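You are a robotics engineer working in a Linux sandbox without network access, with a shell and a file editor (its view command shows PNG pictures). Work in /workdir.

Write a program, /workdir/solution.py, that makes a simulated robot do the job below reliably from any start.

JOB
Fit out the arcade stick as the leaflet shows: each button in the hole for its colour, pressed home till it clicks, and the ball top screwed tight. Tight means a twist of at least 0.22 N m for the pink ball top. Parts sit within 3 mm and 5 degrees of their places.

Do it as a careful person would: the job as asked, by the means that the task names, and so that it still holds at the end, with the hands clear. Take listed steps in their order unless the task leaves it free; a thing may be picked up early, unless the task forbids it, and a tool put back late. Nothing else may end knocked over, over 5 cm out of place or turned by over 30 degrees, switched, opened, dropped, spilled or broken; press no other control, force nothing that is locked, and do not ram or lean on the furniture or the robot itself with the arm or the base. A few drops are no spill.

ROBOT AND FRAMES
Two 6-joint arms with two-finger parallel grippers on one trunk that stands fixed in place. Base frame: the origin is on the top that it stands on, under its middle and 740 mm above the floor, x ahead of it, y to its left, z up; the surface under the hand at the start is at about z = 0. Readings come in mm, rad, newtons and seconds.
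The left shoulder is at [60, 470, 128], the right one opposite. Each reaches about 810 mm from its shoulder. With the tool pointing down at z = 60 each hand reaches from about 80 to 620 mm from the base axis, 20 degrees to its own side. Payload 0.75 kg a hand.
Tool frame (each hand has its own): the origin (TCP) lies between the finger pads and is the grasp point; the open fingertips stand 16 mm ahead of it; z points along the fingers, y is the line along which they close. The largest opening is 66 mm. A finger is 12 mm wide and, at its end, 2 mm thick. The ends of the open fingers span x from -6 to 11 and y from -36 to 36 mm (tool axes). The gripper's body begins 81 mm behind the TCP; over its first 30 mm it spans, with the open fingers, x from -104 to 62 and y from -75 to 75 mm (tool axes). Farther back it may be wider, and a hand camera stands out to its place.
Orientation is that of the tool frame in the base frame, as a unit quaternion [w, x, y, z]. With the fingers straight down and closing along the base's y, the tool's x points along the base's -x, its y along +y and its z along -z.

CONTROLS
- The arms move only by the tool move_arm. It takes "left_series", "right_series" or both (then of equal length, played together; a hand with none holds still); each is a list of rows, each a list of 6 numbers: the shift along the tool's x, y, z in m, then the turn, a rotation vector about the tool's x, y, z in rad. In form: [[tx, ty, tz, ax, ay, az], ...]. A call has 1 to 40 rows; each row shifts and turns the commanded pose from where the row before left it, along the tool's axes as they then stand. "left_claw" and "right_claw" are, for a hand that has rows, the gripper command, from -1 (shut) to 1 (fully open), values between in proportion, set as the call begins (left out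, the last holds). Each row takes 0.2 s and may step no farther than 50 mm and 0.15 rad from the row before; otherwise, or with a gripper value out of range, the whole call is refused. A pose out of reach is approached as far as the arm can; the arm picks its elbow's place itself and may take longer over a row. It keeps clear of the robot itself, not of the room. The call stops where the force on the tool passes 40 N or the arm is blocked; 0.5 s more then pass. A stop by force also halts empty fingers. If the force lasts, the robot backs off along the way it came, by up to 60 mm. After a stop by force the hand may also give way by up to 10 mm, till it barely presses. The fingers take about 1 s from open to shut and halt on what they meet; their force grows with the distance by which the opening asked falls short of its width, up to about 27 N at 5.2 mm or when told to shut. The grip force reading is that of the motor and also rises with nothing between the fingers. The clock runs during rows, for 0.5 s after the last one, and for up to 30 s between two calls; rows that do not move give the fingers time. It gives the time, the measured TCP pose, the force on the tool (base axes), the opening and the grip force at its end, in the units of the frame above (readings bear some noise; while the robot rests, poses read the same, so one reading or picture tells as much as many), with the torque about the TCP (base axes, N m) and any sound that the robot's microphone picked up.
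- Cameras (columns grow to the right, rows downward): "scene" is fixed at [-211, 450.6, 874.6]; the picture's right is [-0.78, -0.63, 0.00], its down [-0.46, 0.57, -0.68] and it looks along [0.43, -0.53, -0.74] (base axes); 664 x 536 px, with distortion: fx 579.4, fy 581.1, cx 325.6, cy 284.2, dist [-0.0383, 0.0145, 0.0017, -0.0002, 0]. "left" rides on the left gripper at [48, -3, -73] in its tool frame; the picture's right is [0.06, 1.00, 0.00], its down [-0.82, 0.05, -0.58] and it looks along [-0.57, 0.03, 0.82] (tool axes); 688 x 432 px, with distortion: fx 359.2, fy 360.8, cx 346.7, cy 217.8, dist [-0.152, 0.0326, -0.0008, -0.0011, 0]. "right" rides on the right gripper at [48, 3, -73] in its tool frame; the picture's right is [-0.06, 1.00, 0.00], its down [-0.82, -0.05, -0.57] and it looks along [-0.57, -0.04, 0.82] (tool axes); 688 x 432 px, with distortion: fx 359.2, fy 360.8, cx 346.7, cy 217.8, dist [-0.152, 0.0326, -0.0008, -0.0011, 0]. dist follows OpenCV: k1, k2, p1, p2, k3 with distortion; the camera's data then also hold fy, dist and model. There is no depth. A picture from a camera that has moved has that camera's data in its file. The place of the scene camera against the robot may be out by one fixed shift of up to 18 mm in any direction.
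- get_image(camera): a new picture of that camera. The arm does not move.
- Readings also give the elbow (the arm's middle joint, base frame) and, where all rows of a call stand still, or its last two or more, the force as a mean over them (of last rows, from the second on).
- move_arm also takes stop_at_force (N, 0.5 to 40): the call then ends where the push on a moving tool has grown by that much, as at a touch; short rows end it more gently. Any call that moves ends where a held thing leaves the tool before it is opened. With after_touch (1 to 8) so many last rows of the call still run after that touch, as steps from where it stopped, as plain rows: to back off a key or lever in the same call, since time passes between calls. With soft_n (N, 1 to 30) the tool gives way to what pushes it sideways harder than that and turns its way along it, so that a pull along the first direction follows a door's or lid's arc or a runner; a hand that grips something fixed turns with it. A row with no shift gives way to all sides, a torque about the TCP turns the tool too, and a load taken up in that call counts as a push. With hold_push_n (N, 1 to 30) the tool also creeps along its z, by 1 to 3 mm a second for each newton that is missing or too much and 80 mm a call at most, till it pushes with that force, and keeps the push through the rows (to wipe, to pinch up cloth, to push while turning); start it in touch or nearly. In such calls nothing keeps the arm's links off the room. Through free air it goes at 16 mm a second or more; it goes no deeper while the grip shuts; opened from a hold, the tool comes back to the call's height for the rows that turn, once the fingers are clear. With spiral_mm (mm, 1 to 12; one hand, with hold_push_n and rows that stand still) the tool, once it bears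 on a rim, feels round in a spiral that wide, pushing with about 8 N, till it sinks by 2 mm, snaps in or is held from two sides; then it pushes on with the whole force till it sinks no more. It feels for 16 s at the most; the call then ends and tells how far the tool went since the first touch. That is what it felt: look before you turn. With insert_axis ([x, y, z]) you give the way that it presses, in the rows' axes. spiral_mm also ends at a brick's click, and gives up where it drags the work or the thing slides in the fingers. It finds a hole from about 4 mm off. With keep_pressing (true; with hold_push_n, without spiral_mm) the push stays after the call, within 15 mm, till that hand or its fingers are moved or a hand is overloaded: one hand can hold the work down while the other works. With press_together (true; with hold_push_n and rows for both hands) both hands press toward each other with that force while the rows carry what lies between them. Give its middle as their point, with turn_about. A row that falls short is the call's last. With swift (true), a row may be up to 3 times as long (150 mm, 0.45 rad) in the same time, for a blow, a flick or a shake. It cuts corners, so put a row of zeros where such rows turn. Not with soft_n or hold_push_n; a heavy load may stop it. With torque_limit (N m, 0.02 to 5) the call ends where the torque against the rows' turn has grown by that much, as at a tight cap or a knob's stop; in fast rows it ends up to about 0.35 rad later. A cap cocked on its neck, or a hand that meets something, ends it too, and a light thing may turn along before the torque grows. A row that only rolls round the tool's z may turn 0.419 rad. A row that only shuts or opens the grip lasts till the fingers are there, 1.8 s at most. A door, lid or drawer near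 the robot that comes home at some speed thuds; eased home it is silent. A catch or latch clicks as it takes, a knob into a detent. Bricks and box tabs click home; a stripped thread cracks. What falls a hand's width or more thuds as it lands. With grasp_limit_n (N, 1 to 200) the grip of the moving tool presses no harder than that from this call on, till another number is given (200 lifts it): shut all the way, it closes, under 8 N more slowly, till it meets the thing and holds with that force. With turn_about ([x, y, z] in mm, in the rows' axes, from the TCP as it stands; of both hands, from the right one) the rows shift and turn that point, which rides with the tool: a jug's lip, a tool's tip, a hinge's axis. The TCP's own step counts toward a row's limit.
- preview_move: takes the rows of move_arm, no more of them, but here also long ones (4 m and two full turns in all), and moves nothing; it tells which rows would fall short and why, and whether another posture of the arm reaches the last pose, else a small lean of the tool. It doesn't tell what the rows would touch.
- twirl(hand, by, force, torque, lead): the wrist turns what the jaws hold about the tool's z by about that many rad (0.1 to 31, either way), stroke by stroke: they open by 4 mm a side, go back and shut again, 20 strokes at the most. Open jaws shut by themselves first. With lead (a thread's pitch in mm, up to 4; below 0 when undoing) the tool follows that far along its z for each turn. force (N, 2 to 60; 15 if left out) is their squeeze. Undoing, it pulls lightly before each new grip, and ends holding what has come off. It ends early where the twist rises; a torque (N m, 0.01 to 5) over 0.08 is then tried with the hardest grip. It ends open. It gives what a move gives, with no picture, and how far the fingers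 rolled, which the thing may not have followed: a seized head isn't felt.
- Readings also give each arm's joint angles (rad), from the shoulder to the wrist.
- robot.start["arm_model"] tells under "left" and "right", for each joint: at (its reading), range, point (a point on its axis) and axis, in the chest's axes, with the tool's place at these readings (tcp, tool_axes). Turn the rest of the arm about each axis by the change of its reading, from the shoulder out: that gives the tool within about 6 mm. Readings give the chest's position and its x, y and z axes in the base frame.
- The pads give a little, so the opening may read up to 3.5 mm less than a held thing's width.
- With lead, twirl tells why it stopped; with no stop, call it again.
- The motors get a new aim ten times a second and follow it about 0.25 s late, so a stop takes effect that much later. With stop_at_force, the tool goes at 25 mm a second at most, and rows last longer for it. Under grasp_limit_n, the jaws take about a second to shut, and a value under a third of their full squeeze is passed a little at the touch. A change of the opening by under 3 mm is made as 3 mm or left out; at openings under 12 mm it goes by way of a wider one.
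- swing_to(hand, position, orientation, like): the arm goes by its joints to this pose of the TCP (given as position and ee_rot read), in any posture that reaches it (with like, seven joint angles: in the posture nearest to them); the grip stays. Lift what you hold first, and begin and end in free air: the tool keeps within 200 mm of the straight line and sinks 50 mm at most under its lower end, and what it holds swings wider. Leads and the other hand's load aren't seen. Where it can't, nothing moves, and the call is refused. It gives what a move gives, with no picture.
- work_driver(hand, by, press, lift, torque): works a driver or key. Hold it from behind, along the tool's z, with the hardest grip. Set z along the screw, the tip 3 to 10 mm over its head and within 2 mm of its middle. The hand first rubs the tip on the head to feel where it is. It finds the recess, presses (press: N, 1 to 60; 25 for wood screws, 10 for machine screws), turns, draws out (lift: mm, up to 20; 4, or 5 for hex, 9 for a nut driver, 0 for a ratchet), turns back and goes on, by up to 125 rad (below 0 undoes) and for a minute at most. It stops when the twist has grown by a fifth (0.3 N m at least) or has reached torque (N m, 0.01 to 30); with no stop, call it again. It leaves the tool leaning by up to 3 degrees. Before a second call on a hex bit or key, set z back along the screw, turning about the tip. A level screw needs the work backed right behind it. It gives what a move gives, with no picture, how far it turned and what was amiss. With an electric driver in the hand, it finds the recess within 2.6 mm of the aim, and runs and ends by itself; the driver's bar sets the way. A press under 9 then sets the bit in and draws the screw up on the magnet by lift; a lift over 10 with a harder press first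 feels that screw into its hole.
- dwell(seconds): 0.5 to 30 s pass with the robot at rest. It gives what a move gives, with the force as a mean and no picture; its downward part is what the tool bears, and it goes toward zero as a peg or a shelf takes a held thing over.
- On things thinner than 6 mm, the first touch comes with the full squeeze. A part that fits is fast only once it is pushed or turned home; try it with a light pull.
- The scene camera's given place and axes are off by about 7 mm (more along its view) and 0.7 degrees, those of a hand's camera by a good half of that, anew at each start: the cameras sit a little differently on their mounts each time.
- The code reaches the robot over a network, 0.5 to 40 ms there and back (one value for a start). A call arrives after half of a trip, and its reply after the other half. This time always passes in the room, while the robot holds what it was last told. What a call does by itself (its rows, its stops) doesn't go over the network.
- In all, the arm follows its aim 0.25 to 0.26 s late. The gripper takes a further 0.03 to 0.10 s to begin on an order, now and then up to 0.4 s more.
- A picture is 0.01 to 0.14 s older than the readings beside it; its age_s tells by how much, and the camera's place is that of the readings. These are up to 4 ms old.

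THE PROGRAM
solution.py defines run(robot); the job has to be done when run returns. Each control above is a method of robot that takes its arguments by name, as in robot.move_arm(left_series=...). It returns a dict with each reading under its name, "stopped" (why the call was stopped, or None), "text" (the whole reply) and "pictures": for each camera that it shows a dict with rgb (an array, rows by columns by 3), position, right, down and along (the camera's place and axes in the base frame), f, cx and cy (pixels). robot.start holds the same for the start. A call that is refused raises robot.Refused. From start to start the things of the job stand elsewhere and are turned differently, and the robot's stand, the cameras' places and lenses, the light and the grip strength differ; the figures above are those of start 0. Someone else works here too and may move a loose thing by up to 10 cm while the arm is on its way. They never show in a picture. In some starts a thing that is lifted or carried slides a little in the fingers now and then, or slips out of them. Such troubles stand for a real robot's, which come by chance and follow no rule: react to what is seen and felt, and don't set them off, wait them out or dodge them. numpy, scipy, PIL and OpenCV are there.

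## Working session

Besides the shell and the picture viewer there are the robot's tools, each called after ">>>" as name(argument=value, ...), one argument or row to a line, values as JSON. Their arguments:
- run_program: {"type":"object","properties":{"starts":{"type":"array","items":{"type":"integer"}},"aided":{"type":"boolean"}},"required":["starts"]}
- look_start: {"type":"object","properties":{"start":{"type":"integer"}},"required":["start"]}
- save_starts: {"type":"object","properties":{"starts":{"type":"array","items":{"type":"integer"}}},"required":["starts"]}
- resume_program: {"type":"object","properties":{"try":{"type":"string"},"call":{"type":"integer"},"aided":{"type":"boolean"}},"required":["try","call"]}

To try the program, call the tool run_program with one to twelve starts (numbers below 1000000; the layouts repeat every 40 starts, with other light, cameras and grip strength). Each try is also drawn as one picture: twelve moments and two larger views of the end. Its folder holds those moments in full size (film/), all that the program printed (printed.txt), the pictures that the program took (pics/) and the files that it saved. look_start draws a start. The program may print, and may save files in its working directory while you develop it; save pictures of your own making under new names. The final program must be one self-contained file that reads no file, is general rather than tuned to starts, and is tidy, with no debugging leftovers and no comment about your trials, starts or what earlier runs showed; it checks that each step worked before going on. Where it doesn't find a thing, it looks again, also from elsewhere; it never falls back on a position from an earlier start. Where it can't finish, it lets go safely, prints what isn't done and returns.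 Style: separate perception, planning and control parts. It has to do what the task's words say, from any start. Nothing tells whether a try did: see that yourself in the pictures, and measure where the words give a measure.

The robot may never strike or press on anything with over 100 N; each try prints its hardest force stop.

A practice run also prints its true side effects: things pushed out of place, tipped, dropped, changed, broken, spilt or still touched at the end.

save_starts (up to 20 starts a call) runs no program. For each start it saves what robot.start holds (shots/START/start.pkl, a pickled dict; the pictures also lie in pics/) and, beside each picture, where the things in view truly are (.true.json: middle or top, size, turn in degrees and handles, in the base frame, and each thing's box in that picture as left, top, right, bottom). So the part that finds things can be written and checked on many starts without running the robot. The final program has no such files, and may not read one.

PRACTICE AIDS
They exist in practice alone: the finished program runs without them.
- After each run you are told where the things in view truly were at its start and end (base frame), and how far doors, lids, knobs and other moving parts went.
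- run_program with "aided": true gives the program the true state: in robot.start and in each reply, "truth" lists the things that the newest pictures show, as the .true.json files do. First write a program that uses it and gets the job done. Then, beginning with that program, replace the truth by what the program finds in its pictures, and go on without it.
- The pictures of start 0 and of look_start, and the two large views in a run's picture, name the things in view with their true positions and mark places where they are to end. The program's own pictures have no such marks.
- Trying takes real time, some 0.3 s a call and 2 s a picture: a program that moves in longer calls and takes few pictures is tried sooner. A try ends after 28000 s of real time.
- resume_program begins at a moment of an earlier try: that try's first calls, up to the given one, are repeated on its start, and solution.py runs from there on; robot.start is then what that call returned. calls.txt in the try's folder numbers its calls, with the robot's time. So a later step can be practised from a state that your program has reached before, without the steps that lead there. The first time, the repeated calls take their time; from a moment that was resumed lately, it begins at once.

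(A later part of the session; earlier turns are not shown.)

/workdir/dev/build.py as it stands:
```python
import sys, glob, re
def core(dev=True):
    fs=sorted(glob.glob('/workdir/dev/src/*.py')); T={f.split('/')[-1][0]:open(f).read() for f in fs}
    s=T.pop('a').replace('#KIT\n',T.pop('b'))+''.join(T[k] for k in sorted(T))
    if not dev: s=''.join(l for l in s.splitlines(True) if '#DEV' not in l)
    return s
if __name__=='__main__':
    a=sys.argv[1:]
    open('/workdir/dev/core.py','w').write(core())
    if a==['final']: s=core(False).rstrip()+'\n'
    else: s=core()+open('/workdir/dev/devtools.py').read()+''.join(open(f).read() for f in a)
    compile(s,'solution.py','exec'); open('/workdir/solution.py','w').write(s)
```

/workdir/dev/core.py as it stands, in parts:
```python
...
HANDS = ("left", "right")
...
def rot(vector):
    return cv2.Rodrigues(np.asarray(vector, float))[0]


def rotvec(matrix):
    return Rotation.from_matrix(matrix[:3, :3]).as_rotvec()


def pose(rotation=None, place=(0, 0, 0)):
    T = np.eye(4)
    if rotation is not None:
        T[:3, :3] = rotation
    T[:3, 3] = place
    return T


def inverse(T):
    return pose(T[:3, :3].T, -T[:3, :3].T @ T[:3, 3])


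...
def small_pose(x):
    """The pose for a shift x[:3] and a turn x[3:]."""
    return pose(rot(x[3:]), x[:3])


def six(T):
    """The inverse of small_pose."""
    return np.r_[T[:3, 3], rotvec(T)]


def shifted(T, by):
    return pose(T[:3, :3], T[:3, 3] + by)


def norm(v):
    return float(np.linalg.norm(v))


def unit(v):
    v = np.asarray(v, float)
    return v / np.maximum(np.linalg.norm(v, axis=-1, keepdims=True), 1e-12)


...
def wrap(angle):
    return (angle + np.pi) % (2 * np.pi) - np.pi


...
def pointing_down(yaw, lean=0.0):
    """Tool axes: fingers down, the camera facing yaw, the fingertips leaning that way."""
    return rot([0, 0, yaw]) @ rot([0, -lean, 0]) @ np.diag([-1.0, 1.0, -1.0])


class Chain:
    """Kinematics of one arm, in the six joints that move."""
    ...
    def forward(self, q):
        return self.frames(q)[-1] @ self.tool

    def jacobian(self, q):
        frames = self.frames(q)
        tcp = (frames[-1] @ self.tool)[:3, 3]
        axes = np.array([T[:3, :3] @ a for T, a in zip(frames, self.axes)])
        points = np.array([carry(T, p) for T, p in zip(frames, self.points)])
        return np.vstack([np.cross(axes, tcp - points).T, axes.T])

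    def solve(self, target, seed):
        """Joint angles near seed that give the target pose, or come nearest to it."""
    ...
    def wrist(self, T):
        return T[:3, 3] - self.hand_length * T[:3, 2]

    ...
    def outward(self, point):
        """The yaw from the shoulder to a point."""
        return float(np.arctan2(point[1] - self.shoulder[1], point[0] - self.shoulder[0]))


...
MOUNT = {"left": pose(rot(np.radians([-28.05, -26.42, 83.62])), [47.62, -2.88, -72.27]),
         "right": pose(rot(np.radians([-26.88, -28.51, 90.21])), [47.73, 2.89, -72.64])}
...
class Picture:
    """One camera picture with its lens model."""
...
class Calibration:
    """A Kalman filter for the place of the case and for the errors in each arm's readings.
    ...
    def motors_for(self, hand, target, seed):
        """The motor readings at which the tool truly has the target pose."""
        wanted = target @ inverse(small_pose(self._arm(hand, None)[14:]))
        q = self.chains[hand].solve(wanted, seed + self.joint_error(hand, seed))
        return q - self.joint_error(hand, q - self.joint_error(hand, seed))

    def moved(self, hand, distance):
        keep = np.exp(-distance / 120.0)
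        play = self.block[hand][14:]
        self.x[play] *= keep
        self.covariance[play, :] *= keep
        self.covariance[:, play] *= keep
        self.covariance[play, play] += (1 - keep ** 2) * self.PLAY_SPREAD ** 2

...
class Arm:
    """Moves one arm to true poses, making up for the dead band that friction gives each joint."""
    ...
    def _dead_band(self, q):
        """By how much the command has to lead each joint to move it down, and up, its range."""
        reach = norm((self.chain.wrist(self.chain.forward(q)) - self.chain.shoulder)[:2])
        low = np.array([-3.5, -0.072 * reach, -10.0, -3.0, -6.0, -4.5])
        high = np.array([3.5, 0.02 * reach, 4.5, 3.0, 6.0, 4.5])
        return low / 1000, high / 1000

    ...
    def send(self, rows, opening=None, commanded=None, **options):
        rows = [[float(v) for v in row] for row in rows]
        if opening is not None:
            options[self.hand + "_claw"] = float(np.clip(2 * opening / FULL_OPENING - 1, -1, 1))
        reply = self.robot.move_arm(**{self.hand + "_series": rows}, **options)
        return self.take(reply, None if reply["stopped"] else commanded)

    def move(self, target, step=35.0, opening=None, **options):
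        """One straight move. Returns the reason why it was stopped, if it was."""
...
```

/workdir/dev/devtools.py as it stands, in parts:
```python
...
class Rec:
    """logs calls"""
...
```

```bash
cd /workdir; cut -c1-420 runs/008_start3/printed.txt | head -75
```

```text
  look 0 cal True (329, 331) change [ 4.28 -3.51 -0.83] [-2.47  1.49  0.24]
  look 1 cal True (355, 362) change [0.02 0.49 0.01] [ 0.16 -0.01 -0.04]
  look 2 cal True (310, 311) change [-0.01  0.16  0.23] [ 0.   -0.05 -0.12]
go  [-0.8 -1.8  0. ] rot 0.3 F [-0.1 -1.  -3.4]  
go  [1.3 0.6 2.6] rot 0.9 F [5.  1.9 1.2]  
go hover [-0.6 -1.1  0.4] [-2.6 -0.4 -3.2] [-1.2 -0.3 -1.3] rot 0.5 F [-0.5  0.3 -3.8]  
go down [1.9 0.8 1. ] [ 1.  -0.5  0.3] rot 0.4 F [1.6 0.4 1.5]  
gripped tcp(case) [287.1   51.79 -18.33] gap 31.8 gf 32.8 F [2.3 0.5 6.5] Tq [-0.05, 0.09, -0.09] t 20.8 None 
go lift [-0.  -0.2 -0.8] rot 0.3 F [ 0.   0.1 -3.8]  
lifted tcp(case) [286.03  52.23  76.19] gap 31.8 gf 33.3 F [ 0.   0.1 -3.8] Tq [0.02, -0.06, 0.01] t 21.9 None 
go above [ 0.9 -4.6 -5. ] rot 0.8 F [-3.2 -6.1 -1.1]  
  look 7 above True (182, 192) change [ 1.12 -0.41  0.52] [-0.09  0.05  0.1 ]
go near [0.5 3.4 2.4] [-0.4  0.3 -1. ] [ 0.3  0.1 -0.8] [ 0.7 -0.9  1.2] rot 0.2 F [-1.  -1.8 -2.3]  
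  look 8 near True (155, 171) change [-0.89  0.6  -0.24] [ 0.03 -0.04 -0.05]
go near [1.  1.  0.9] [-0.4  0.1 -0.5] rot 0.2 F [4.  9.6 0.2]  
go in [0.1 0.2 6.9] rot 0.3 F [-0.5  0.6 -2.2] stopped in row 4 (right hand): the force on the tool changed by as much as was asked; the commanded pose now lies on the row's line, as far along as the tool got stopped in row 4 (right hand): the force on the tool changed by as much as was asked; the commanded pose now lies on the row's line, as far along as the tool got
in tcp(case) [-14.99  -2.84  27.87] gap 31.8 gf 33.0 F [-0.5  0.6 -2.2] Tq [0.24, -0.15, 0.0] t 31.4 stopped in row 4 (right hand): the force on the tool changed by as much as was asked; the commanded pose now lies on the row's line, as far along as the tool got stopped in row 4 (right hand): the force on the tool changed by as much as was asked; the commanded pose now lies on the row's line, as far along as the tool
   truth red arcade button [-10.58  -4.15  12.  ] [50.0, 80.0] tilt 3 yaw -53.0
   truth red arcade button [295.36 -24.54 -35.  ] [4.0, 32.0] tilt 0 yaw -90.0
opened tcp(case) [-11.13  -3.37  28.64] gap 39.8 gf 0.0 F [-2.2 -4.1 -1.4] Tq [0.14, -0.03, 0.01] t 32.4 None 
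go up [-2.5 -1.6 -6.8] rot 1.8 F [-0.6 -1.9 -3.1]  
   truth red arcade button [-11.58  -4.26  -4.  ] [35.0, 63.0] tilt 0 yaw -58.0
   truth red arcade button [295.36 -24.54 -35.  ] [4.0, 32.0] tilt 0 yaw -90.0
go press [-1.3  0.1  5. ] rot 1.0 F [-0.3 -2.1 -0.4] stopped in row 5 (right hand): the force on the tool changed by as much as was asked; the commanded pose now lies on the row's line, as far along as the tool got heard: snap | stopped in row 5 (right hand): the force on the tool changed by as much as was asked; the commanded pose now lies on the row's line, as far along as the tool got
touch tcp(case) [-14.77  -4.21  24.04] gap 0.0 gf 25.7 F [-0.3 -2.1 -0.4] Tq [0.13, -0.07, 0.01] t 36.9 stopped in row 5 (right hand): the force on the tool changed by as much as was asked; the commanded pose now lies on the row's line, as far along as the tool got heard: snap | stopped in row 5 (right hand): the force on the tool changed by as much as was asked; the commanded pose now lies on the row's line, as far 
push10 tcp(case) [-15.08  -4.    23.92] gap 0.0 gf 25.7 F [-0.6  0.  10.4] Tq [-0.23, 0.13, -0.02] t 38.6 None 
push20 tcp(case) [-15.06  -4.05  23.87] gap 0.0 gf 25.9 F [-3.  -6.7 22. ] Tq [-0.47, 0.25, -0.01] t 40.3 None 
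go up [  2.   -3.3 -18.3] rot 1.4 F [-2.4 -3.7 -1.8]  
   truth red arcade button [-11.58  -4.26  -5.  ] [34.0, 62.0] tilt 0 yaw -58.0
   truth red arcade button [295.36 -24.54 -35.  ] [4.0, 32.0] tilt 0 yaw -90.0
go  [ 0.3 -0.1 -8.9] rot 0.8 F [-0.7 -0.4 -3.1]  
go  [1.  3.6 1.3] rot 0.4 F [2.6 4.7 0.4]  
go hover [-1.2 -1.3  0. ] [-1.7 -3.5 -3.2] [ 0.3 -0.9 -1.2] rot 0.5 F [ 0.7 -0.3 -3.6]  
go down [1.6 0.9 2.1] [0.  0.  0.2] rot 0.2 F [-0.1  0.7  2.3]  
gripped tcp(case) [219.32 -31.76 -18.56] gap 31.8 gf 33.0 F [1.1 0.6 4.2] Tq [-0.1, 0.05, 0.0] t 49.8 None 
go lift [ 2.3 -0.3 -0.4] rot 0.5 F [-0.1 -0.1 -3.4]  
lifted tcp(case) [218.37 -28.59  76.6 ] gap 31.8 gf 32.2 F [-0.1 -0.1 -3.4] Tq [0.09, -0.01, -0.02] t 51.0 None 
go above [-1.6 -2.8  0.1] rot 0.3 F [-2.5 -4.9 -2.4]  
  look 17 above True (215, 228) change [ 1.06 -0.25  0.16] [-0.06 -0.03  0.02]
go near [-0.4  3.7 -0.1] [-2.   0.6 -0.9] [-0.3  0.5  1. ] [0.5 0.5 0.5] rot 0.2 F [4.3 6.4 0.6]  
  look 18 near True (162, 190) change [-0.96  0.39  0.09] [-0.02 -0.03 -0.03]
go near [-0.2  0.2 -0.6] [-1.  -1.1  0.6] [ 1.2  0.1 -2. ] [1.1 0.2 1.2] rot 0.7 F [ 1.3  2.9 -2.1]  
in tcp(case) [26.88 19.38 29.2 ] gap 31.6 gf 33.1 F [ 6.6  7.6 10.4] Tq [-0.05, 0.14, 0.03] t 76.6 None the right tool went since the first touch: [5.2, -9.7, -1.3]
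   truth yellow arcade button [29.18 19.2  15.  ] [54.0, 82.0] tilt 0 yaw -81.0
   truth yellow arcade button [361.96  57.84 -35.  ] [4.0, 32.0] tilt 0 yaw -90.0
opened tcp(case) [27.21 19.4  29.29] gap 39.8 gf 0.1 F [-1.1 -0.1  0.2] Tq [0.02, -0.02, 0.04] t 78.4 None 
go up [ -5.7  -7.4 -14.5] rot 2.2 F [-3.5 -6.5 -0.4]  
   truth yellow arcade button [25.48  6.74  9.  ] [37.0, 88.0] tilt 46 yaw -80.0
   truth yellow arcade button [361.96  57.84 -35.  ] [4.0, 32.0] tilt 0 yaw -90.0
go press [-7.  -5.2 22. ] rot 1.3 F [-0.4  1.4  5.5] stopped in row 3 (right hand): the force on the tool changed by as much as was asked; the commanded pose now lies on the row's line, as far along as the tool got stopped in row 3 (right hand): the force on the tool changed by as much as was asked; the commanded pose now lies on the row's line, as far along as the tool got
touch tcp(case) [28.26  3.8  40.98] gap 8.5 gf 32.9 F [-0.4  1.4  5.5] Tq [0.04, 0.05, 0.02] t 81.7 stopped in row 3 (right hand): the force on the tool changed by as much as was asked; the commanded pose now lies on the row's line, as far along as the tool got stopped in row 3 (right hand): the force on the tool changed by as much as was asked; the commanded pose now lies on the row's line, as far along as the tool 
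push10 tcp(case) [27.23  4.24 41.16] gap 8.3 gf 32.8 F [-1.4  0.7 12.3] Tq [-0.12, 0.18, 0.02] t 83.4 None 
push20 tcp(case) [26.13  4.5  41.39] gap 8.1 gf 32.6 F [-2.1 -2.2 22.1] Tq [-0.25, 0.21, 0.0] t 85.2 None 
go up [-6.2 -2.2 -9.2] rot 1.3 F [-8.4 -7.3  8. ]  
   truth yellow arcade button [23.5   6.53 11.  ] [37.0, 91.0] tilt 57 yaw -83.0
   truth yellow arcade button [361.96  57.84 -35.  ] [4.0, 32.0] tilt 0 yaw -90.0
go  [ 4.1 -2.6 -9.3] rot 0.8 F [1.2 1.2 0.8] stopped in row 2 (right hand): the held thing left the tool; the commanded pose is now the measured one stopped in row 2 (right hand): the held thing left the tool; the commanded pose is now the measured one
go  [-0.6  0.2  2.8] rot 1.3 F [3.7 0.7 0.7]  
go hover [0.4 1.6 4.7] [-0.5  0.2 -1.6] [-1.3 -1.3 -0.9] rot 0.6 F [-0.2 -1.9 -3.3]  
go down [ 1.4 -0.7  1.3] [ 0.4  0.2 -0.1] rot 0.2 F [ 1.1 -0.5  2.8]  
gripped tcp(case) [368.35 -13.72 -18.63] gap 31.6 gf 32.8 F [0.3 0.1 7.1] Tq [0.03, 0.21, -0.02] t 95.6 None 
go lift [-2.2 -1.6 -2.6] rot 0.6 F [ 1.  -0.9 -4.9]  
lifted tcp(case) [370.76 -15.88  74.41] gap 31.6 gf 32.9 F [ 1.  -0.9 -4.9] Tq [0.01, -0.15, 0.04] t 97.0 None 
go above [ 0.8 -1.5 -2.2] rot 0.7 F [-2.7 -4.7 -2. ]  
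  look 27 above True (145, 157) change [ 0.08 -0.08  0.17] [ 0.01 -0.04  0.03]
go near [-0.   1.   0.1] [-0.1  0.3 -1.4] [-0.5 -0.5  1.2] [-0.7 -1.4  0.3] rot 0.2 F [-2.7 -4.7 -0.9]  
  look 28 near True (117, 135) change [-0.47 -0.01 -0.11] [ 0.01 -0.1  -0.04]
go near [-0.2 -0.4 -0.9] [1.  1.5 1. ] [1.1 1.6 1.7] [ 0.3 -1.   0. ] rot 0.2 F [0.  0.3 1.4]  
go in [-0.2 -1.8 10.1] rot 0.4 F [-0.6 -2.7 -1.3] stopped in row 4 (right hand): the force on the tool changed by as much as was asked; the commanded pose now lies on the row's line, as far along as the tool got stopped in row 4 (right hand): the force on the tool changed by as much as was asked; the commanded pose now lies on the row's line, as far along as the tool got
in tcp(case) [98.8   1.42 31.12] gap 31.6 gf 33.0 F [-0.6 -2.7 -1.3] Tq [0.13, -0.06, -0.01] t 107.0 stopped in row 4 (right hand): the force on the tool changed by as much as was asked; the commanded pose now lies on the row's line, as far along as the tool got stopped in row 4 (right hand): the force on the tool changed by as much as was asked; the commanded pose now lies on the row's line, as far along as the tool
   truth blue arcade button [105.83  -1.72  15.  ] [53.0, 83.0] tilt 5 yaw -48.0
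   truth blue arcade button [204.78 116.51 -35.  ] [4.0, 32.0] tilt 0 yaw -90.0
spiral tcp(case) [101.64   0.18  29.68] gap 31.6 gf 33.2 F [0.3 0.3 6.7] Tq [0.13, -0.2, 0.03] t 124.4 None the right tool went since the first touch: [-2.3, -3.7, -1.0]
   truth blue arcade button [108.92  -2.4   15.  ] [53.0, 83.0] tilt 3 yaw -44.0
   truth blue arcade button [204.78 116.51 -35.  ] [4.0, 32.0] tilt 0 yaw -90.0
```

```bash
cd /workdir; cat > dev/an2.py <<'E'
import sys,pickle,glob; sys.path.insert(0,'/workdir/dev')
from core import *
np.set_printoptions(precision=2,suppress=True,linewidth=170)
def rd(r,h):
    w,x,y,z=r[h+'_ee_rot']; return pose(Rotation.from_quat([x,y,z,w]).as_matrix(),r[h+'_position'])
def data(run,start):
    S=pickle.load(open(f'/workdir/shots/{start%40}/start.pkl','rb'))
    L=pickle.load(open(glob.glob(f'/workdir/runs/{run}_start{start}/log.pkl')[0],'rb'))
    log=L[1]
    ch={h:Chain(S['arm_model'][h],np.array([0,0,128.])) for h in HANDS}
    cmd={h:rd(S,h) for h in HANDS}; out=[]
    for name,k,r in log:
        if name!='move_arm': continue
        for h in HANDS:
            if h+'_series' not in k: continue
            if r['stopped'] or 'hold_push_n' in k: return out
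            for row in k[h+'_series']: cmd[h]=cmd[h]@small_pose(np.r_[np.array(row[:3])*1000,row[3:]])
            c=ch[h]; q=c.solve(rd(r,h),np.array(r[h+'_joint angles'])[c.used]); qc=c.solve(cmd[h],q)
            W=np.r_[r[h+'_contact_force'],np.array(r[h+'_ft_torque'])*1000]
            tau=c.jacobian(q).T@W/1000
            out.append((h,q,qc-q,tau,norm((c.wrist(c.forward(q))-c.shoulder)[:2])))
    return out
if __name__=='__main__':
    D=data('008',3)
    for h,q,l,t,re in D: print(h,l*1000,t,round(re))
    l=np.array([d[2] for d in D]); t=np.array([d[3] for d in D]); re=np.array([d[4] for d in D])
    for j in range(6):
        A=np.c_[t[:,j],np.ones(len(t)),re/1000]; x=np.linalg.lstsq(A,l[:,j]*1000,rcond=None)[0]; print(j,x,np.std(A@x-l[:,j]*1000))
E
python3 dev/an2.py; python3 - <<'E'
import pickle
L=pickle.load(open('/workdir/runs/007_start0/log.pkl','rb')); print(type(L),len(L),type(L[0]), L[0].keys() if hasattr(L[0],'keys') else len(L[0]))
E
ls runs/006_start1 runs/004_start0 runs/002_start1; head -5 runs/006_start1/calls.txt | cut -c1-300
```

```text
right [  0.32 -19.93  15.67  -1.12 -11.82   3.05] [-0.16  0.15 -1.32 -0.16 -0.85  0.  ] 269
right [  0.8    4.9  -12.42   4.42   4.7   -3.92] [-0.13  0.83  2.39 -0.1   1.48 -0.03] 453
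right [ -1.66   3.02   6.59   4.3   -5.11 -10.6 ] [-0.05 -1.31 -1.09 -0.05 -0.12  0.01] 475
right [ -5.39 -34.56   8.48   7.35  -5.28  -1.48] [ 0.16 -0.17 -2.2  -0.02 -1.56 -0.01] 456
right [ -4.66 -34.72  -5.12   7.03  -0.85  -2.36] [-0.14  1.41  1.12 -0.08  0.07 -0.03] 456
right [ -3.4  -12.61   8.15  -3.08  -4.87   0.22] [-0.16 -0.29 -1.94 -0.14 -1.16  0.04] 267
right [-1.66 15.21  1.83 -1.56 -3.67  1.24] [ 0.04 -0.74 -1.21  0.04 -0.25 -0.02] 266
right [ -1.04   9.06 -12.61  -3.08   4.72   0.06] [ 0.11  0.57  2.08  0.05  0.86 -0.02] 268
right [ -0.06 -11.93 -15.11  -7.31   3.17   0.14] [0.08 1.03 1.05 0.18 0.05 0.05] 268
right [-2.32 11.62  1.71 -5.84 -2.71 -5.98] [ 0.09 -0.58 -0.93  0.07 -0.17  0.03] 268
right [-3.05 12.06  2.58  0.7   6.76 -2.07] [-0.1  -0.69 -1.12 -0.08 -0.46  0.01] 268
right [-1.76 11.09  0.86 -2.01  1.76  1.07] [-0.24 -1.88 -2.3  -0.07 -0.37  0.09] 268
right [ -3.93 -14.4  -12.37  -1.75   7.11  -0.66] [ 0.03  0.98  1.01  0.03 -0.06 -0.01] 269
right [  4.17  12.64 -26.97   4.17  10.62  -0.84] [0.01 0.42 1.93 0.03 1.24 0.01] 473
right [ 1.09  6.6   5.17  7.79 -8.82 -2.19] [ 0.12 -0.84 -0.81 -0.03 -0.16 -0.02] 478
right [ -4.41 -33.82   5.57   9.03  -8.63  -9.45] [ 0.01 -0.43 -2.59 -0.11 -1.73 -0.03] 476
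right [ -4.23 -34.55   3.58   8.38  -5.42  -9.03] [ 0.38  0.46 -0.92  0.1  -0.95  0.05] 475
right [ -2.23 -33.41  -5.45   7.74  -4.1   -6.43] [ 0.07  1.05  1.12 -0.02  0.29 -0.04] 475
right [ -2.99 -36.51  10.79  11.69  -9.3   -7.98] [ 0.45 -0.39 -2.31  0.1  -1.51  0.01] 475
right [ -2.28 -35.19   7.1    8.08  -4.17  -5.92] [ 0.38 -0.36 -2.85  0.06 -1.95 -0.01] 474
0 [-2.64 -2.5   1.82] 2.2278249729240227
1 [ -7.82  22.89 -89.65] 16.12594854012972
2 [-5.37 -4.36  2.23] 5.363952690587755
3 [ -6.04 -16.3   50.1 ] 2.1116899346195495
4 [  4.31   4.8  -13.25] 4.308106040393961
5 [-19.18   7.79 -28.64] 2.824266744166576
<class 'tuple'> 2 <class 'dict'> dict_keys(['stopped', 'text', 'clock', 'left_position', 'left_ee_rot', 'left_contact_force', 'left_ft_torque', 'left_finger_gap', 'left_grasp_force', 'left_joint angles', 'left_elbow', 'right_position', 'right_ee_rot', 'right_contact_force', 'right_ft_torque', 'right_finger_gap', 'right_grasp_force', 'right_joint angles', 'right_elbow', 'chest position', 'chest axes', 'truth', 'pictures', 'arm_model'])
runs/002_start1:
pics

runs/004_start0:
calls.txt
film
film.png
pics
printed.txt
solution.py

runs/006_start1:
calls.txt
film
film.png
log.pkl
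pics
printed.txt
solution.py
1 3.2 s move_arm
2 4.7 s dwell
3 6.2 s dwell
4 7.8 s dwell
5 8.5 s move_arm
```

```bash
cd /workdir; cat > dev/e2.py <<'E'
def run(robot):
    S=robot.start; ch={h:Chain(S['arm_model'][h],np.array([0,0,128.])) for h in HANDS}; cal=Calibration(ch); R=Rec(robot)
    a=Arm(R,'right',cal); c=a.chain; rng=np.random.default_rng(0)
    def play(cmds):
        nonlocal cmd
        rows=[]; last=c.forward(cmd)
        for k in cmds:
            g=c.forward(k); s=six(inverse(last)@g); rows.append([*(s[:3]/1000),*s[3:]]); last=g
        cmd=cmds[-1]; a.send(rows); return a.q.copy()
    for P in ([300,-60,130],[280,-150,130]):
        yaw=c.outward(P); T=pose(pointing_down(yaw),P)
        a.move(shifted(T,[0,0,40])); a.move(T); cmd=a.q+a.lead; q0=c.solve(T,a.q); low,high=a._dead_band(q0); Rb=rot([0,0,yaw])
        J=c.jacobian(q0); up=np.linalg.solve(J,[0,0,1,0,0,0]); print('reach',norm(np.array(P[:2])-c.shoulder[:2]),'up',up*1000,'band',low*1000,high*1000)
        for name,h,side,n in (('slow',10,0.012,5),('mid',10,0.012,2),('fast',10,0.012,1),('long',25,0.02,3),('dither',0,0,0),('dither2',0,0,0)):
            E=[];Q=[]
            for i in range(7):
                sh=rng.uniform(-1.5,1.5,3)*[1,1,0]; qt=c.solve(shifted(T,sh),q0)
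                if name.startswith('dither'):
                    mid,half=(low+high)/2,(high-low)/2
                    amps=np.linspace(1.8,0.3,10) if name=='dither' else np.repeat(np.linspace(1.8,0.3,8),2)
                    sg=(-1)**(np.arange(len(amps))//(1 if name=='dither' else 2))
                    q=play([qt+mid+half*m*s for m,s in zip(amps,sg)]+[qt+mid])
                else:
                    d=up*h; d[0]=side; d[3]=side; d[5]=side
                    d=np.where(np.abs(d)<0.012,0.012*np.sign(d),d)
                    out=qt+d+np.where(d>0,high,low); back=np.where(d>0,low,high)
                    q=play([out,out]+[qt+d*(1-s)+back for s in np.linspace(0,1,n+1)[1:]])
                E.append(Rb.T@(c.forward(q)[:3,3]-T[:3,3]-sh)); Q.append((q-qt)*1000)
            E=np.array(E); print(name,'mean',E.mean(0),'std',E.std(0),'joint std',np.std(Q,0),'mean',np.mean(Q,0),'t',a.reply['clock'])
            print('    ',E[:,0],E[:,1])
E
python3 dev/build.py dev/e2.py
```

```text
(no output)
```

>>> run_program(
  starts=[3],
)

```text
start 3: the program crashed; ended at 34 s after 24 calls; force stops 0; side effects: none; picture: runs/009_start3/film.png
truly, at the start (base frame, mm): arcade stick case middle [281.0, -64.0, 44.0], turned -96.0 degrees; shaft sleeve middle [323.0, 162.0, 17.0], turned -94.0 degrees; dust washer middle [328.0, 237.0, 17.0], turned -94.0 degrees; red arcade button middle [300.0, -355.0, 18.0], turned -90.0 degrees; yellow arcade button middle [225.0, -280.0, 18.0], turned -90.0 degrees; green arcade button middle [375.0, -355.0, 18.0], turned -90.0 degrees; blue arcade button middle [225.0, -430.0, 18.0], turned -90.0 degrees; yellow arcade button middle [300.0, -430.0, 18.0], turned -90.0 degrees; blue arcade button middle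 [375.0, -280.0, 18.0], turned -90.0 degrees; red arcade button middle [225.0, -355.0, 18.0], turned -90.0 degrees; green arcade button middle [300.0, -280.0, 18.0], turned -90.0 degrees; small white button middle [228.0, 243.0, 18.0], turned -94.0 degrees; small orange button middle [223.0, 168.0, 18.0], turned -94.0 degrees; small white button middle [233.0, 318.0, 18.0], turned -94.0 degrees; pink ball top middle [333.0, 312.0, 20.0], turned -94.0 degrees; purple t-shirt middle [592.0, 438.0, 44.0], its own corners (two of the hem, then the upper outer ends) [[498.0, 430.0, 3.0], [602.0, 456.0, 2.0], [511.0, 309.0, 12.0], [523.0, 497.0, 1.0]], the middle of its top edge [702.0, 406.0, 5.0], 12% lying open
truly, at the end (base frame, mm): arcade stick case middle [281.0, -64.0, 44.0], turned -96.0 degrees; shaft sleeve middle [323.0, 162.0, 17.0], turned -94.0 degrees; dust washer middle [328.0, 237.0, 17.0], turned -94.0 degrees; red arcade button middle [300.0, -355.0, 18.0], turned -90.0 degrees; yellow arcade button middle [225.0, -280.0, 18.0], turned -90.0 degrees; green arcade button middle [375.0, -355.0, 18.0], turned -90.0 degrees; blue arcade button middle [225.0, -430.0, 18.0], turned -90.0 degrees; yellow arcade button middle [300.0, -430.0, 18.0], turned -90.0 degrees; blue arcade button middle [375.0, -280.0, 18.0], turned -90.0 degrees; red arcade button middle [225.0, -355.0, 18.0], turned -90.0 degrees; green arcade button middle [300.0, -280.0, 18.0], turned -90.0 degrees; small white button middle [228.0, 243.0, 18.0], turned -94.0 degrees; small orange button middle [223.0, 168.0, 18.0], turned -94.0 degrees; small white button middle [233.0, 318.0, 18.0], turned -94.0 degrees; pink ball top middle [333.0, 312.0, 20.0], turned -94.0 degrees; purple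 t-shirt middle [592.0, 438.0, 44.0], its own corners (two of the hem, then the upper outer ends) [[498.0, 430.0, 3.0], [602.0, 456.0, 2.0], [511.0, 309.0, 12.0], [523.0, 497.0, 1.0]], the middle of its top edge [702.0, 406.0, 5.0], 12% lying open
reach 475.0789408087881 up [-0.   -0.57 -2.46 -0.    3.03  0.  ] band [ -3.5  -34.21 -10.    -3.    -6.    -4.5 ] [3.5 9.5 4.5 3.  6.  4.5]
slow mean [-0.43 -1.2  -3.63] std [0.26 0.3  0.72] joint std [1.37 1.87 2.61 2.91 3.19 2.79] mean [-0.75  5.63  3.23 -4.28 -1.84 -4.16] t 17.2
     [ 0.01 -0.5  -0.77 -0.44 -0.12 -0.57 -0.64] [-1.02 -0.81 -1.24 -1.52 -0.79 -1.58 -1.42]
mid mean [-0.28 -0.87 -3.43] std [0.52 0.36 0.77] joint std [1.04 1.37 2.53 1.59 2.03 1.29] mean [-0.68  5.45  2.83 -2.77 -2.12 -2.92] t 26.4
     [-0.69 -0.54 -0.06  0.91 -0.71 -0.41 -0.44] [-0.43 -0.38 -0.8  -0.9  -0.92 -1.22 -1.45]
fast mean [-0.78 -1.51 -3.61] std [0.75 1.13 1.11] joint std [2.85 3.15 3.43 1.19 2.93 3.11] mean [-1.81  3.06  7.3  -3.34 -5.19 -0.47] t 34.4
     [-0.98 -0.26 -0.1  -0.21 -0.45 -2.39 -1.07] [-1.52 -1.11 -0.23 -0.68 -2.69 -3.62 -0.73]
Traceback (most recent call last):
  File "solution.py", line 737, in run
    q=play([out,out]+[qt+d*(1-s)+back for s in np.linspace(0,1,n+1)[1:]])
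  File "solution.py", line 719, in play
    cmd=cmds[-1]; a.send(rows); return a.q.copy()
                  ~~~~~~^^^^^^
  File "solution.py", line 642, in send
    reply = self.robot.move_arm(**{self.hand + "_series": rows}, **options)
  File "solution.py", line 666, in f
    r=getattr(s.r,name)(**k); s.log.append((name,k,{a:b for a,b in r.items() if a!='pictures'})); return r
Refused: row 1 steps farther than a row can; nothing moved
```

```bash
cd /workdir; sed -i "s/(('slow',10,0.012,5),('mid',10,0.012,2),('fast',10,0.012,1),('long',25,0.02,3),/(('slow',8,0.012,5),('slower',8,0.012,12),('short',4,0.008,6),('long',15,0.02,10),/; s/q=play(\[out,out\]+/q=play([(cmd+out)\/2,out,out]+/; s/for i in range(7)/for i in range(8)/" dev/e2.py; python3 dev/build.py dev/e2.py
```

```text
(no output)
```

>>> run_program(
  starts=[3],
  aided=true,
)

```text
start 3: the program ran to its end; ended at 290 s after 100 calls; force stops 0; side effects: none; picture: runs/010_start3/film.png
truly, at the start (base frame, mm): arcade stick case middle [281.0, -64.0, 44.0], turned -96.0 degrees; shaft sleeve middle [323.0, 162.0, 17.0], turned -94.0 degrees; dust washer middle [328.0, 237.0, 17.0], turned -94.0 degrees; red arcade button middle [300.0, -355.0, 18.0], turned -90.0 degrees; yellow arcade button middle [225.0, -280.0, 18.0], turned -90.0 degrees; green arcade button middle [375.0, -355.0, 18.0], turned -90.0 degrees; blue arcade button middle [225.0, -430.0, 18.0], turned -90.0 degrees; yellow arcade button middle [300.0, -430.0, 18.0], turned -90.0 degrees; blue arcade button middle [375.0, -280.0, 18.0], turned -90.0 degrees; red arcade button middle [225.0, -355.0, 18.0], turned -90.0 degrees; green arcade button middle [300.0, -280.0, 18.0], turned -90.0 degrees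; small white button middle [228.0, 243.0, 18.0], turned -94.0 degrees; small orange button middle [223.0, 168.0, 18.0], turned -94.0 degrees; small white button middle [233.0, 318.0, 18.0], turned -94.0 degrees; pink ball top middle [333.0, 312.0, 20.0], turned -94.0 degrees; purple t-shirt middle [592.0, 438.0, 44.0], its own corners (two of the hem, then the upper outer ends) [[498.0, 430.0, 3.0], [602.0, 456.0, 2.0], [511.0, 309.0, 12.0], [523.0, 497.0, 1.0]], the middle of its top edge [702.0, 406.0, 5.0], 12% lying open
truly, at the end (base frame, mm): arcade stick case middle [281.0, -64.0, 44.0], turned -96.0 degrees; shaft sleeve middle [323.0, 162.0, 17.0], turned -94.0 degrees; dust washer middle [328.0, 237.0, 17.0], turned -94.0 degrees; red arcade button middle [300.0, -355.0, 18.0], turned -90.0 degrees; yellow arcade button middle [225.0, -280.0, 18.0], turned -90.0 degrees; blue arcade button middle [225.0, -430.0, 18.0], turned -90.0 degrees; yellow arcade button middle [300.0, -430.0, 18.0], turned -90.0 degrees; blue arcade button middle [375.0, -280.0, 18.0], turned -90.0 degrees; red arcade button middle [225.0, -355.0, 18.0], turned -90.0 degrees; green arcade button middle [300.0, -280.0, 18.0], turned -90.0 degrees; small white button middle [228.0, 243.0, 18.0], turned -94.0 degrees; small orange button middle [223.0, 168.0, 18.0], turned -94.0 degrees; small white button middle [233.0, 318.0, 18.0], turned -94.0 degrees; pink ball top middle [333.0, 312.0, 20.0], turned -94.0 degrees; white button tray middle [315.0, -360.0, 6.0], turned -90.0 degrees; purple t-shirt middle [592.0, 438.0, 44.0], its own corners (two of the hem, then the upper outer ends) [[498.0, 430.0, 3.0], [602.0, 456.0, 2.0], [511.0, 309.0, 12.0], [523.0, 497.0, 1.0]], the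 middle of its top edge [702.0, 406.0, 5.0], 12% lying open
07] [-2.99 -3.51 -2.86 -2.52 -2.04 -2.47 -2.75 -3.63]
long mean [-2.28 -3.3  -7.49] std [0.28 0.75 0.83] joint std [2.25 1.84 3.32 2.65 2.88 4.17] mean [ -5.23   3.98  18.96  -4.16 -12.33 -14.11] t 92.7
     [-2.29 -2.11 -1.88 -2.02 -2.86 -2.23 -2.39 -2.48] [-2.36 -2.65 -3.48 -2.47 -3.24 -3.4  -4.43 -4.36]
dither mean [-3.05 -3.51 -8.91] std [0.75 0.84 0.66] joint std [2.02 2.92 5.76 1.25 3.75 2.83] mean [ -6.04   4.28  23.33  -3.32 -14.02 -12.9 ] t 114.4
     [-1.63 -3.76 -4.39 -2.84 -2.75 -2.91 -3.02 -3.14] [-4.38 -3.75 -3.72 -2.34 -2.63 -3.46 -2.84 -4.97]
dither2 mean [-2.89 -3.74 -6.09] std [0.62 0.55 1.51] joint std [1.09 3.31 2.21 1.12 1.95 1.42] mean [ -5.45  -1.64  23.24  -5.92 -14.6  -10.58] t 145.8
     [-3.6  -3.65 -1.53 -3.17 -2.91 -2.68 -2.93 -2.68] [-3.92 -3.42 -3.48 -4.79 -2.71 -3.84 -3.71 -4.02]
reach 388.329756778952 up [-0.   -0.95 -2.2  -0.    3.15  0.  ] band [ -3.5  -27.96 -10.    -3.    -6.    -4.5 ] [3.5  7.77 4.5  3.   6.   4.5 ]
slow mean [-0.   -1.16  0.23] std [0.28 0.48 0.27] joint std [2.1  1.17 1.72 3.11 1.97 2.3 ] mean [-2.95 -2.3   2.33 -0.06 -3.38 -5.33] t 164.9
     [-0.09  0.32  0.09 -0.06  0.35 -0.55  0.17 -0.25] [-0.28 -0.55 -1.36 -1.55 -1.54 -1.74 -1.01 -1.24]
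slower mean [-1.23 -2.6   0.81] std [0.28 0.79 0.4 ] joint std [1.96 1.49 1.71 3.38 1.53 2.63] mean [ -7.66  -7.46   7.26   1.94  -4.4  -11.95] t 193.1
     [-1.42 -1.09 -1.07 -0.69 -1.3  -1.16 -1.64 -1.49] [-1.53 -1.86 -2.75 -1.6  -3.83 -3.33 -2.96 -2.92]
short mean [-1.13 -4.09  1.31] std [0.41 0.71 0.7 ] joint std [1.91 1.31 1.76 1.3  2.41 3.53] mean [-13.22  -7.38   5.38   5.34  -2.28 -19.51] t 211.6
     [-0.63 -1.14 -1.56 -1.32 -1.21 -0.59 -0.78 -1.82] [-3.26 -3.32 -3.33 -4.11 -4.43 -4.27 -4.62 -5.41]
long mean [-1.14 -6.16  2.25] std [0.4  0.65 0.36] joint std [1.81 1.27 1.94 2.03 1.18 1.89] mean [-17.57  -6.71   1.23   3.36   3.58 -22.27] t 236.6
     [-1.75 -1.26 -0.72 -1.07 -1.78 -0.86 -0.7  -0.99] [-5.43 -5.84 -5.32 -6.19 -5.81 -6.56 -6.82 -7.33]
dither mean [-1.71 -6.13  2.68] std [0.61 0.4  0.92] joint std [0.8  1.82 2.56 1.22 2.63 0.74] mean [-17.95  -7.08   0.27   4.3    7.81 -23.12] t 258.4
     [-1.9  -1.86 -2.41 -2.08 -0.28 -1.95 -1.9  -1.27] [-6.22 -6.2  -6.8  -6.4  -5.31 -5.87 -6.01 -6.25]
dither2 mean [-1.47 -5.8   4.48] std [1.   0.45 0.66] joint std [1.35 3.27 3.4  1.55 2.19 0.97] mean [-17.73 -11.    -0.72   5.57   7.93 -23.47] t 289.9
     [-0.65 -1.79 -0.03 -3.12 -0.28 -2.26 -2.12 -1.54] [-5.68 -5.19 -6.41 -5.28 -5.37 -6.26 -6.14 -6.03]
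```

```bash
cd /workdir; cat > dev/e2b.py <<'E'
def run(robot):
    S=robot.start; ch={h:Chain(S['arm_model'][h],np.array([0,0,128.])) for h in HANDS}; cal=Calibration(ch); R=Rec(robot)
    a=Arm(R,'right',cal); c=a.chain
    def show(t): T=c.forward(a.q); print(t,T[:3,3],rotvec(pointing_down(0).T@T[:3,:3])*1000)
    a.send([[0,0.01,0,0,0,0.05]]); show('begin')
    for i in range(3): a.send([[0,0.000149,0,0,0,0]]*40); show('y +5.96 or +4')
    for i in range(2): a.send([[0,0.00051,0,0,0,0]]*40); show('y +20.4 or +20 or 40')
    for i in range(2): a.send([[0,0,0,0,0,0.00149]]*40); show('roll 59.6 or 60 or 40')
    for i in range(2): a.send([[0,0,0,0,0,0.000249]]*40); show('roll 9.96 or 8 or 0')
E
python3 dev/build.py dev/e2b.py
```

```text
(no output)
```

>>> run_program(
  starts=[3],
  aided=true,
)

```text
start 3: the program ran to its end; ended at 77 s after 10 calls; force stops 0; side effects: none; picture: runs/011_start3/film.png
truly, at the start (base frame, mm): arcade stick case middle [281.0, -64.0, 44.0], turned -96.0 degrees; shaft sleeve middle [323.0, 162.0, 17.0], turned -94.0 degrees; dust washer middle [328.0, 237.0, 17.0], turned -94.0 degrees; red arcade button middle [300.0, -355.0, 18.0], turned -90.0 degrees; yellow arcade button middle [225.0, -280.0, 18.0], turned -90.0 degrees; green arcade button middle [375.0, -355.0, 18.0], turned -90.0 degrees; blue arcade button middle [225.0, -430.0, 18.0], turned -90.0 degrees; yellow arcade button middle [300.0, -430.0, 18.0], turned -90.0 degrees; blue arcade button middle [375.0, -280.0, 18.0], turned -90.0 degrees; red arcade button middle [225.0, -355.0, 18.0], turned -90.0 degrees; green arcade button middle [300.0, -280.0, 18.0], turned -90.0 degrees; small white button middle [228.0, 243.0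, 18.0], turned -94.0 degrees; small orange button middle [223.0, 168.0, 18.0], turned -94.0 degrees; small white button middle [233.0, 318.0, 18.0], turned -94.0 degrees; pink ball top middle [333.0, 312.0, 20.0], turned -94.0 degrees; purple t-shirt middle [592.0, 438.0, 44.0], its own corners (two of the hem, then the upper outer ends) [[498.0, 430.0, 3.0], [602.0, 456.0, 2.0], [511.0, 309.0, 12.0], [523.0, 497.0, 1.0]], the middle of its top edge [702.0, 406.0, 5.0], 12% lying open
truly, at the end (base frame, mm): arcade stick case middle [281.0, -64.0, 44.0], turned -96.0 degrees; shaft sleeve middle [323.0, 162.0, 17.0], turned -94.0 degrees; dust washer middle [328.0, 237.0, 17.0], turned -94.0 degrees; red arcade button middle [300.0, -355.0, 18.0], turned -90.0 degrees; yellow arcade button middle [225.0, -280.0, 18.0], turned -90.0 degrees; green arcade button middle [375.0, -355.0, 18.0], turned -90.0 degrees; blue arcade button middle [225.0, -430.0, 18.0], turned -90.0 degrees; yellow arcade button middle [300.0, -430.0, 18.0], turned -90.0 degrees; blue arcade button middle [375.0, -280.0, 18.0], turned -90.0 degrees; red arcade button middle [225.0, -355.0, 18.0], turned -90.0 degrees; green arcade button middle [300.0, -280.0, 18.0], turned -90.0 degrees; small white button middle [228.0, 243.0, 18.0], turned -94.0 degrees; small orange button middle [223.0, 168.0, 18.0], turned -94.0 degrees; small white button middle [233.0, 318.0, 18.0], turned -94.0 degrees; pink ball top middle [333.0, 312.0, 20.0], turned -94.0 degrees; purple t-shirt middle [592.0, 438.0, 44.0], its own corners (two of the hem, then the upper outer ends) [[498.0, 430.0, 3.0], [602.0, 456.0, 2.0], [511.0, 309.0, 12.0], [523.0, 497.0, 1.0]], the middle of its top edge [702.0, 406.0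, 5.0], 12% lying open
begin [ 286.2 -297.1  333.3] [ 8.    8.   47.99]
y +5.96 or +4 [ 285.8 -292.1  333.5] [ 8.   10.   47.99]
y +5.96 or +4 [ 286.7 -288.2  333.6] [ 8.   10.   47.99]
y +5.96 or +4 [ 285.9 -284.1  333.9] [ 6.    4.   43.99]
y +20.4 or +20 or 40 [ 287.4 -265.1  333.1] [ 6.    4.   47.99]
y +20.4 or +20 or 40 [ 288.3 -245.1  333. ] [ 8.    4.   47.99]
roll 59.6 or 60 or 40 [ 288.9 -243.6  333.5] [  6.   2. 108.]
roll 59.6 or 60 or 40 [ 288.4 -243.2  334.2] [  8.01   2.   168.28]
roll 9.96 or 8 or 0 [ 289.1 -243.   333.9] [  8.01   2.   174.26]
roll 9.96 or 8 or 0 [ 288.8 -243.2  334. ] [ 10.01   4.01 182.22]
```

```bash
cd /workdir; cat > dev/src/f_arm.py <<'E'
# =====================================================================================
# Control
# =====================================================================================

FULL_OPENING = 66.0


class Friction:
    """Learns by how much the command has to lead each joint: a bias, plus or minus a dead band."""

    def __init__(self, chain):
        self.chain = chain
        self.x = np.tile([0.0, 1.0], (6, 1))
        self.covariance = np.tile(np.diag([0.006, 0.3]) ** 2, (6, 1, 1))

    def _usual(self, q):
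        reach = norm((self.chain.wrist(self.chain.forward(q)) - self.chain.shoulder)[:2])
        middle = np.array([0, -0.026 * reach, -2.7, 0, 0, 0])
        half = np.array([3.5, 0.046 * reach, 7.2, 3.0, 6.0, 4.5])
        return middle / 1000, half / 1000

    def lead(self, q, direction):
        middle, half = self._usual(q)
        return middle + self.x[:, 0] + direction * half * self.x[:, 1]

    def doubt(self, spread):
        self.covariance[:, 0, 0] += spread ** 2

    def learn(self, q, direction, lead):
        """Take in the lead with which the joints that have a direction came to rest in free air."""
        surprise, half = lead - self.lead(q, direction), self._usual(q)[1]
        for j in np.flatnonzero(direction):
            h = np.array([1.0, direction[j] * half[j]])
            gain = self.covariance[j] @ h / (h @ self.covariance[j] @ h + 0.0015 ** 2)
            self.x[j] += gain * surprise[j]
            self.covariance[j] -= np.outer(gain, h @ self.covariance[j])
        self.x[:, 1] = np.clip(self.x[:, 1], 0.4, 2.0)


class Arm:
    """Moves one arm to true poses, making up for the dead band that friction gives each joint."""

    def __init__(self, robot, hand, calibration):
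        self.robot, self.hand, self.calibration = robot, hand, calibration
        self.chain = calibration.chains[hand]
        self.friction = Friction(self.chain)
        self.reply = robot.start
        self.q = self._joints(robot.start)
        self.command = self.chain.forward(self.q)

    # ---- readings

    def _joints(self, reply):
        w, x, y, z = reply[self.hand + "_ee_rot"]
        read = pose(Rotation.from_quat([x, y, z, w]).as_matrix(), reply[self.hand + "_position"])
        return self.chain.solve(read, np.array(reply[self.hand + "_joint angles"])[self.chain.used])

    def _arrive(self, q):
        self.calibration.moved(self.hand, 250 * norm(q - self.q))
        self.q = q

    def take(self, reply):
        self.reply = reply
        self._arrive(self._joints(reply))
        return reply

    def lose_track(self):
        """After a call in which the robot moved the command by itself."""
        self.command = self.chain.forward(self.q)
        self.friction.x[:, 0] = 0
        self.friction.doubt(0.015)

    @property
    def tool(self):
        return self.calibration.tool(self.hand, self.q)

    @property
    def camera(self):
        return self.calibration.camera(self.hand, self.q)

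    @property
    def gap(self):
        return self.reply[self.hand + "_finger_gap"]

    @property
    def force(self):
        return np.array(self.reply[self.hand + "_contact_force"])

    def picture(self):
        picture = Picture(self.robot.get_image(camera=self.hand)["pictures"][self.hand])
        self._arrive(self.chain.solve(picture.read_pose @ inverse(MOUNT[self.hand]), self.q))
        return picture

    # ---- motion

    def _path(self, target, step):
        """Motor angles along a straight line to the target pose, easing off towards its end."""
        here = self.tool
        seed = self.q.copy()
        swing = wrap(self.chain.outward(target[:3, 3]) - self.chain.outward(here[:3, 3]))
        seed[0] += swing * self.chain.axes[0, 2]
        turned = rot([0, 0, swing]) @ here[:3, :3]
        roll = rotvec(turned.T @ target[:3, :3])[2] * np.dot(self.chain.axes[5], self.chain.tool[:3, 2])
        seed[5] = wrap(seed[5] + roll)
        end = self.calibration.motors_for(self.hand, target, seed)
        turn = max(norm(rotvec(here[:3, :3].T @ target[:3, :3])), np.abs(end - self.q).max() / 1.5)
        length = max(norm(target[:3, 3] - here[:3, 3]), turn * 320, 0.1)
        left = [0.0]
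        while left[-1] < length:
            left.append(left[-1] + min(step, 1.5 + 0.8 * left[-1]))
        path = []
        for share in 1 - np.array(left[-2::-1]) / left[-1]:
            q = self.q + share * (end - self.q)
            place = here[:3, 3] + share * (target[:3, 3] - here[:3, 3])
            axes = self.calibration.tool(self.hand, q)[:3, :3]
            path.append(self.calibration.motors_for(self.hand, pose(axes, place), q))
        return path

    def _commands(self, path):
        """Joint commands that drag the joints along the path, and the way each joint goes last."""
        commands, direction, last = [], np.zeros(6), self.q.copy()
        resting = self.chain.solve(self.command, self.q) - self.q
        resting = np.clip(resting, self.friction.lead(self.q, -0.7), self.friction.lead(self.q, 0.7))
        for q in path:
            moving = (np.abs(q - last) > 0.0015) | ((q - last) * direction > 0)
            direction = np.where(moving, np.sign(q - last), direction)
            last = np.where(moving, q, last)
            commands.append(last + np.where(direction == 0, resting, self.friction.lead(q, direction)))
        return commands, direction

    def _rows(self, goal):
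        """Rows that take the command to a goal. They are rounded as the robot rounds them."""
        rows = []
        while True:
            step = six(inverse(self.command) @ goal)
            parts = max(1, np.ceil(norm(step[:3]) / 48), np.ceil(norm(step[3:]) / 0.145))
            row = np.round(step / parts / [1000, 1000, 1000, 1, 1, 1], 4)
            self.command = self.command @ small_pose(row * [1000, 1000, 1000, 1, 1, 1])
            rows.append(row.tolist())
            if parts == 1:
                return rows

    def send(self, rows, opening=None, **options):
        if opening is not None:
            options[self.hand + "_claw"] = float(np.clip(2 * opening / FULL_OPENING - 1, -1, 1))
        for first in range(0, len(rows), 40):
            reply = self.take(self.robot.move_arm(**{self.hand + "_series": rows[first:first + 40]}, **options))
            if reply["stopped"]:
                self.lose_track()
                break
        return self.reply

    def move(self, target, step=35.0, opening=None, free=True, **options):
        """One straight move, through free air or else into a touch. Returns why it was stopped, if it was."""
        start = self.q.copy()
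        commands, direction = self._commands(self._path(target, step))
        rows = [row for q in commands for row in self._rows(self.chain.forward(q))]
        stopped = self.send(rows, opening, **options)["stopped"]
        self.friction.doubt(0.0005 + 0.006 * min(norm(self.q - start), 1.0))
        self.trace.append((self.hand, start, np.array(commands), direction, self.q.copy(), self.friction.x.copy(), free and not stopped)) #DEV
        if free and not stopped:
            went = (self.q - start) * direction > 0.001
            self.friction.learn(self.q, direction * went, commands[-1] - self.q)
        return stopped

    def grip(self, opening, **options):
        return self.send([[0] * 6], opening, **options)

    trace = [] #DEV


E
cat > dev/e2.py <<'E'
def run(robot):
    S=robot.start; ch={h:Chain(S['arm_model'][h],np.array([0,0,128.])) for h in HANDS}; cal=Calibration(ch); R=Rec(robot); rng=np.random.default_rng(0); out=[]
    try:
      for h,sg in (('right',-1),('left',1)):
        a=Arm(R,h,cal); c=a.chain
        for P in ([250,sg*380,140],[300,sg*150,140],[280,sg*40,140],[290,-sg*20,140]):
            yaw=c.outward(P); E=[]
            for i in range(12):
                size=[20,20,20,3,3,1.5,20,8,8,3,1.5,1.5][i]
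                if size==20: T=pose(pointing_down(yaw+rng.uniform(-.1,.1),rng.uniform(0,.05)),P+rng.uniform(-15,15,3))
                else: T=shifted(T,unit(rng.normal(size=3))*size)
                a.move(T); e=rot([0,0,-yaw])@(a.tool[:3,3]-T[:3,3]); E.append(norm(e)); out.append((size,e))
            print(h,P,np.round(E,1),a.friction.x[:,0]*1000,a.friction.x[:,1])
        a.move(pose(pointing_down(0),[290,sg*330,250]))
    finally: pickle.dump((Arm.trace,out,S['arm_model']),open('log.pkl','wb'))
E
python3 dev/build.py dev/e2.py
```

```text
(no output)
```

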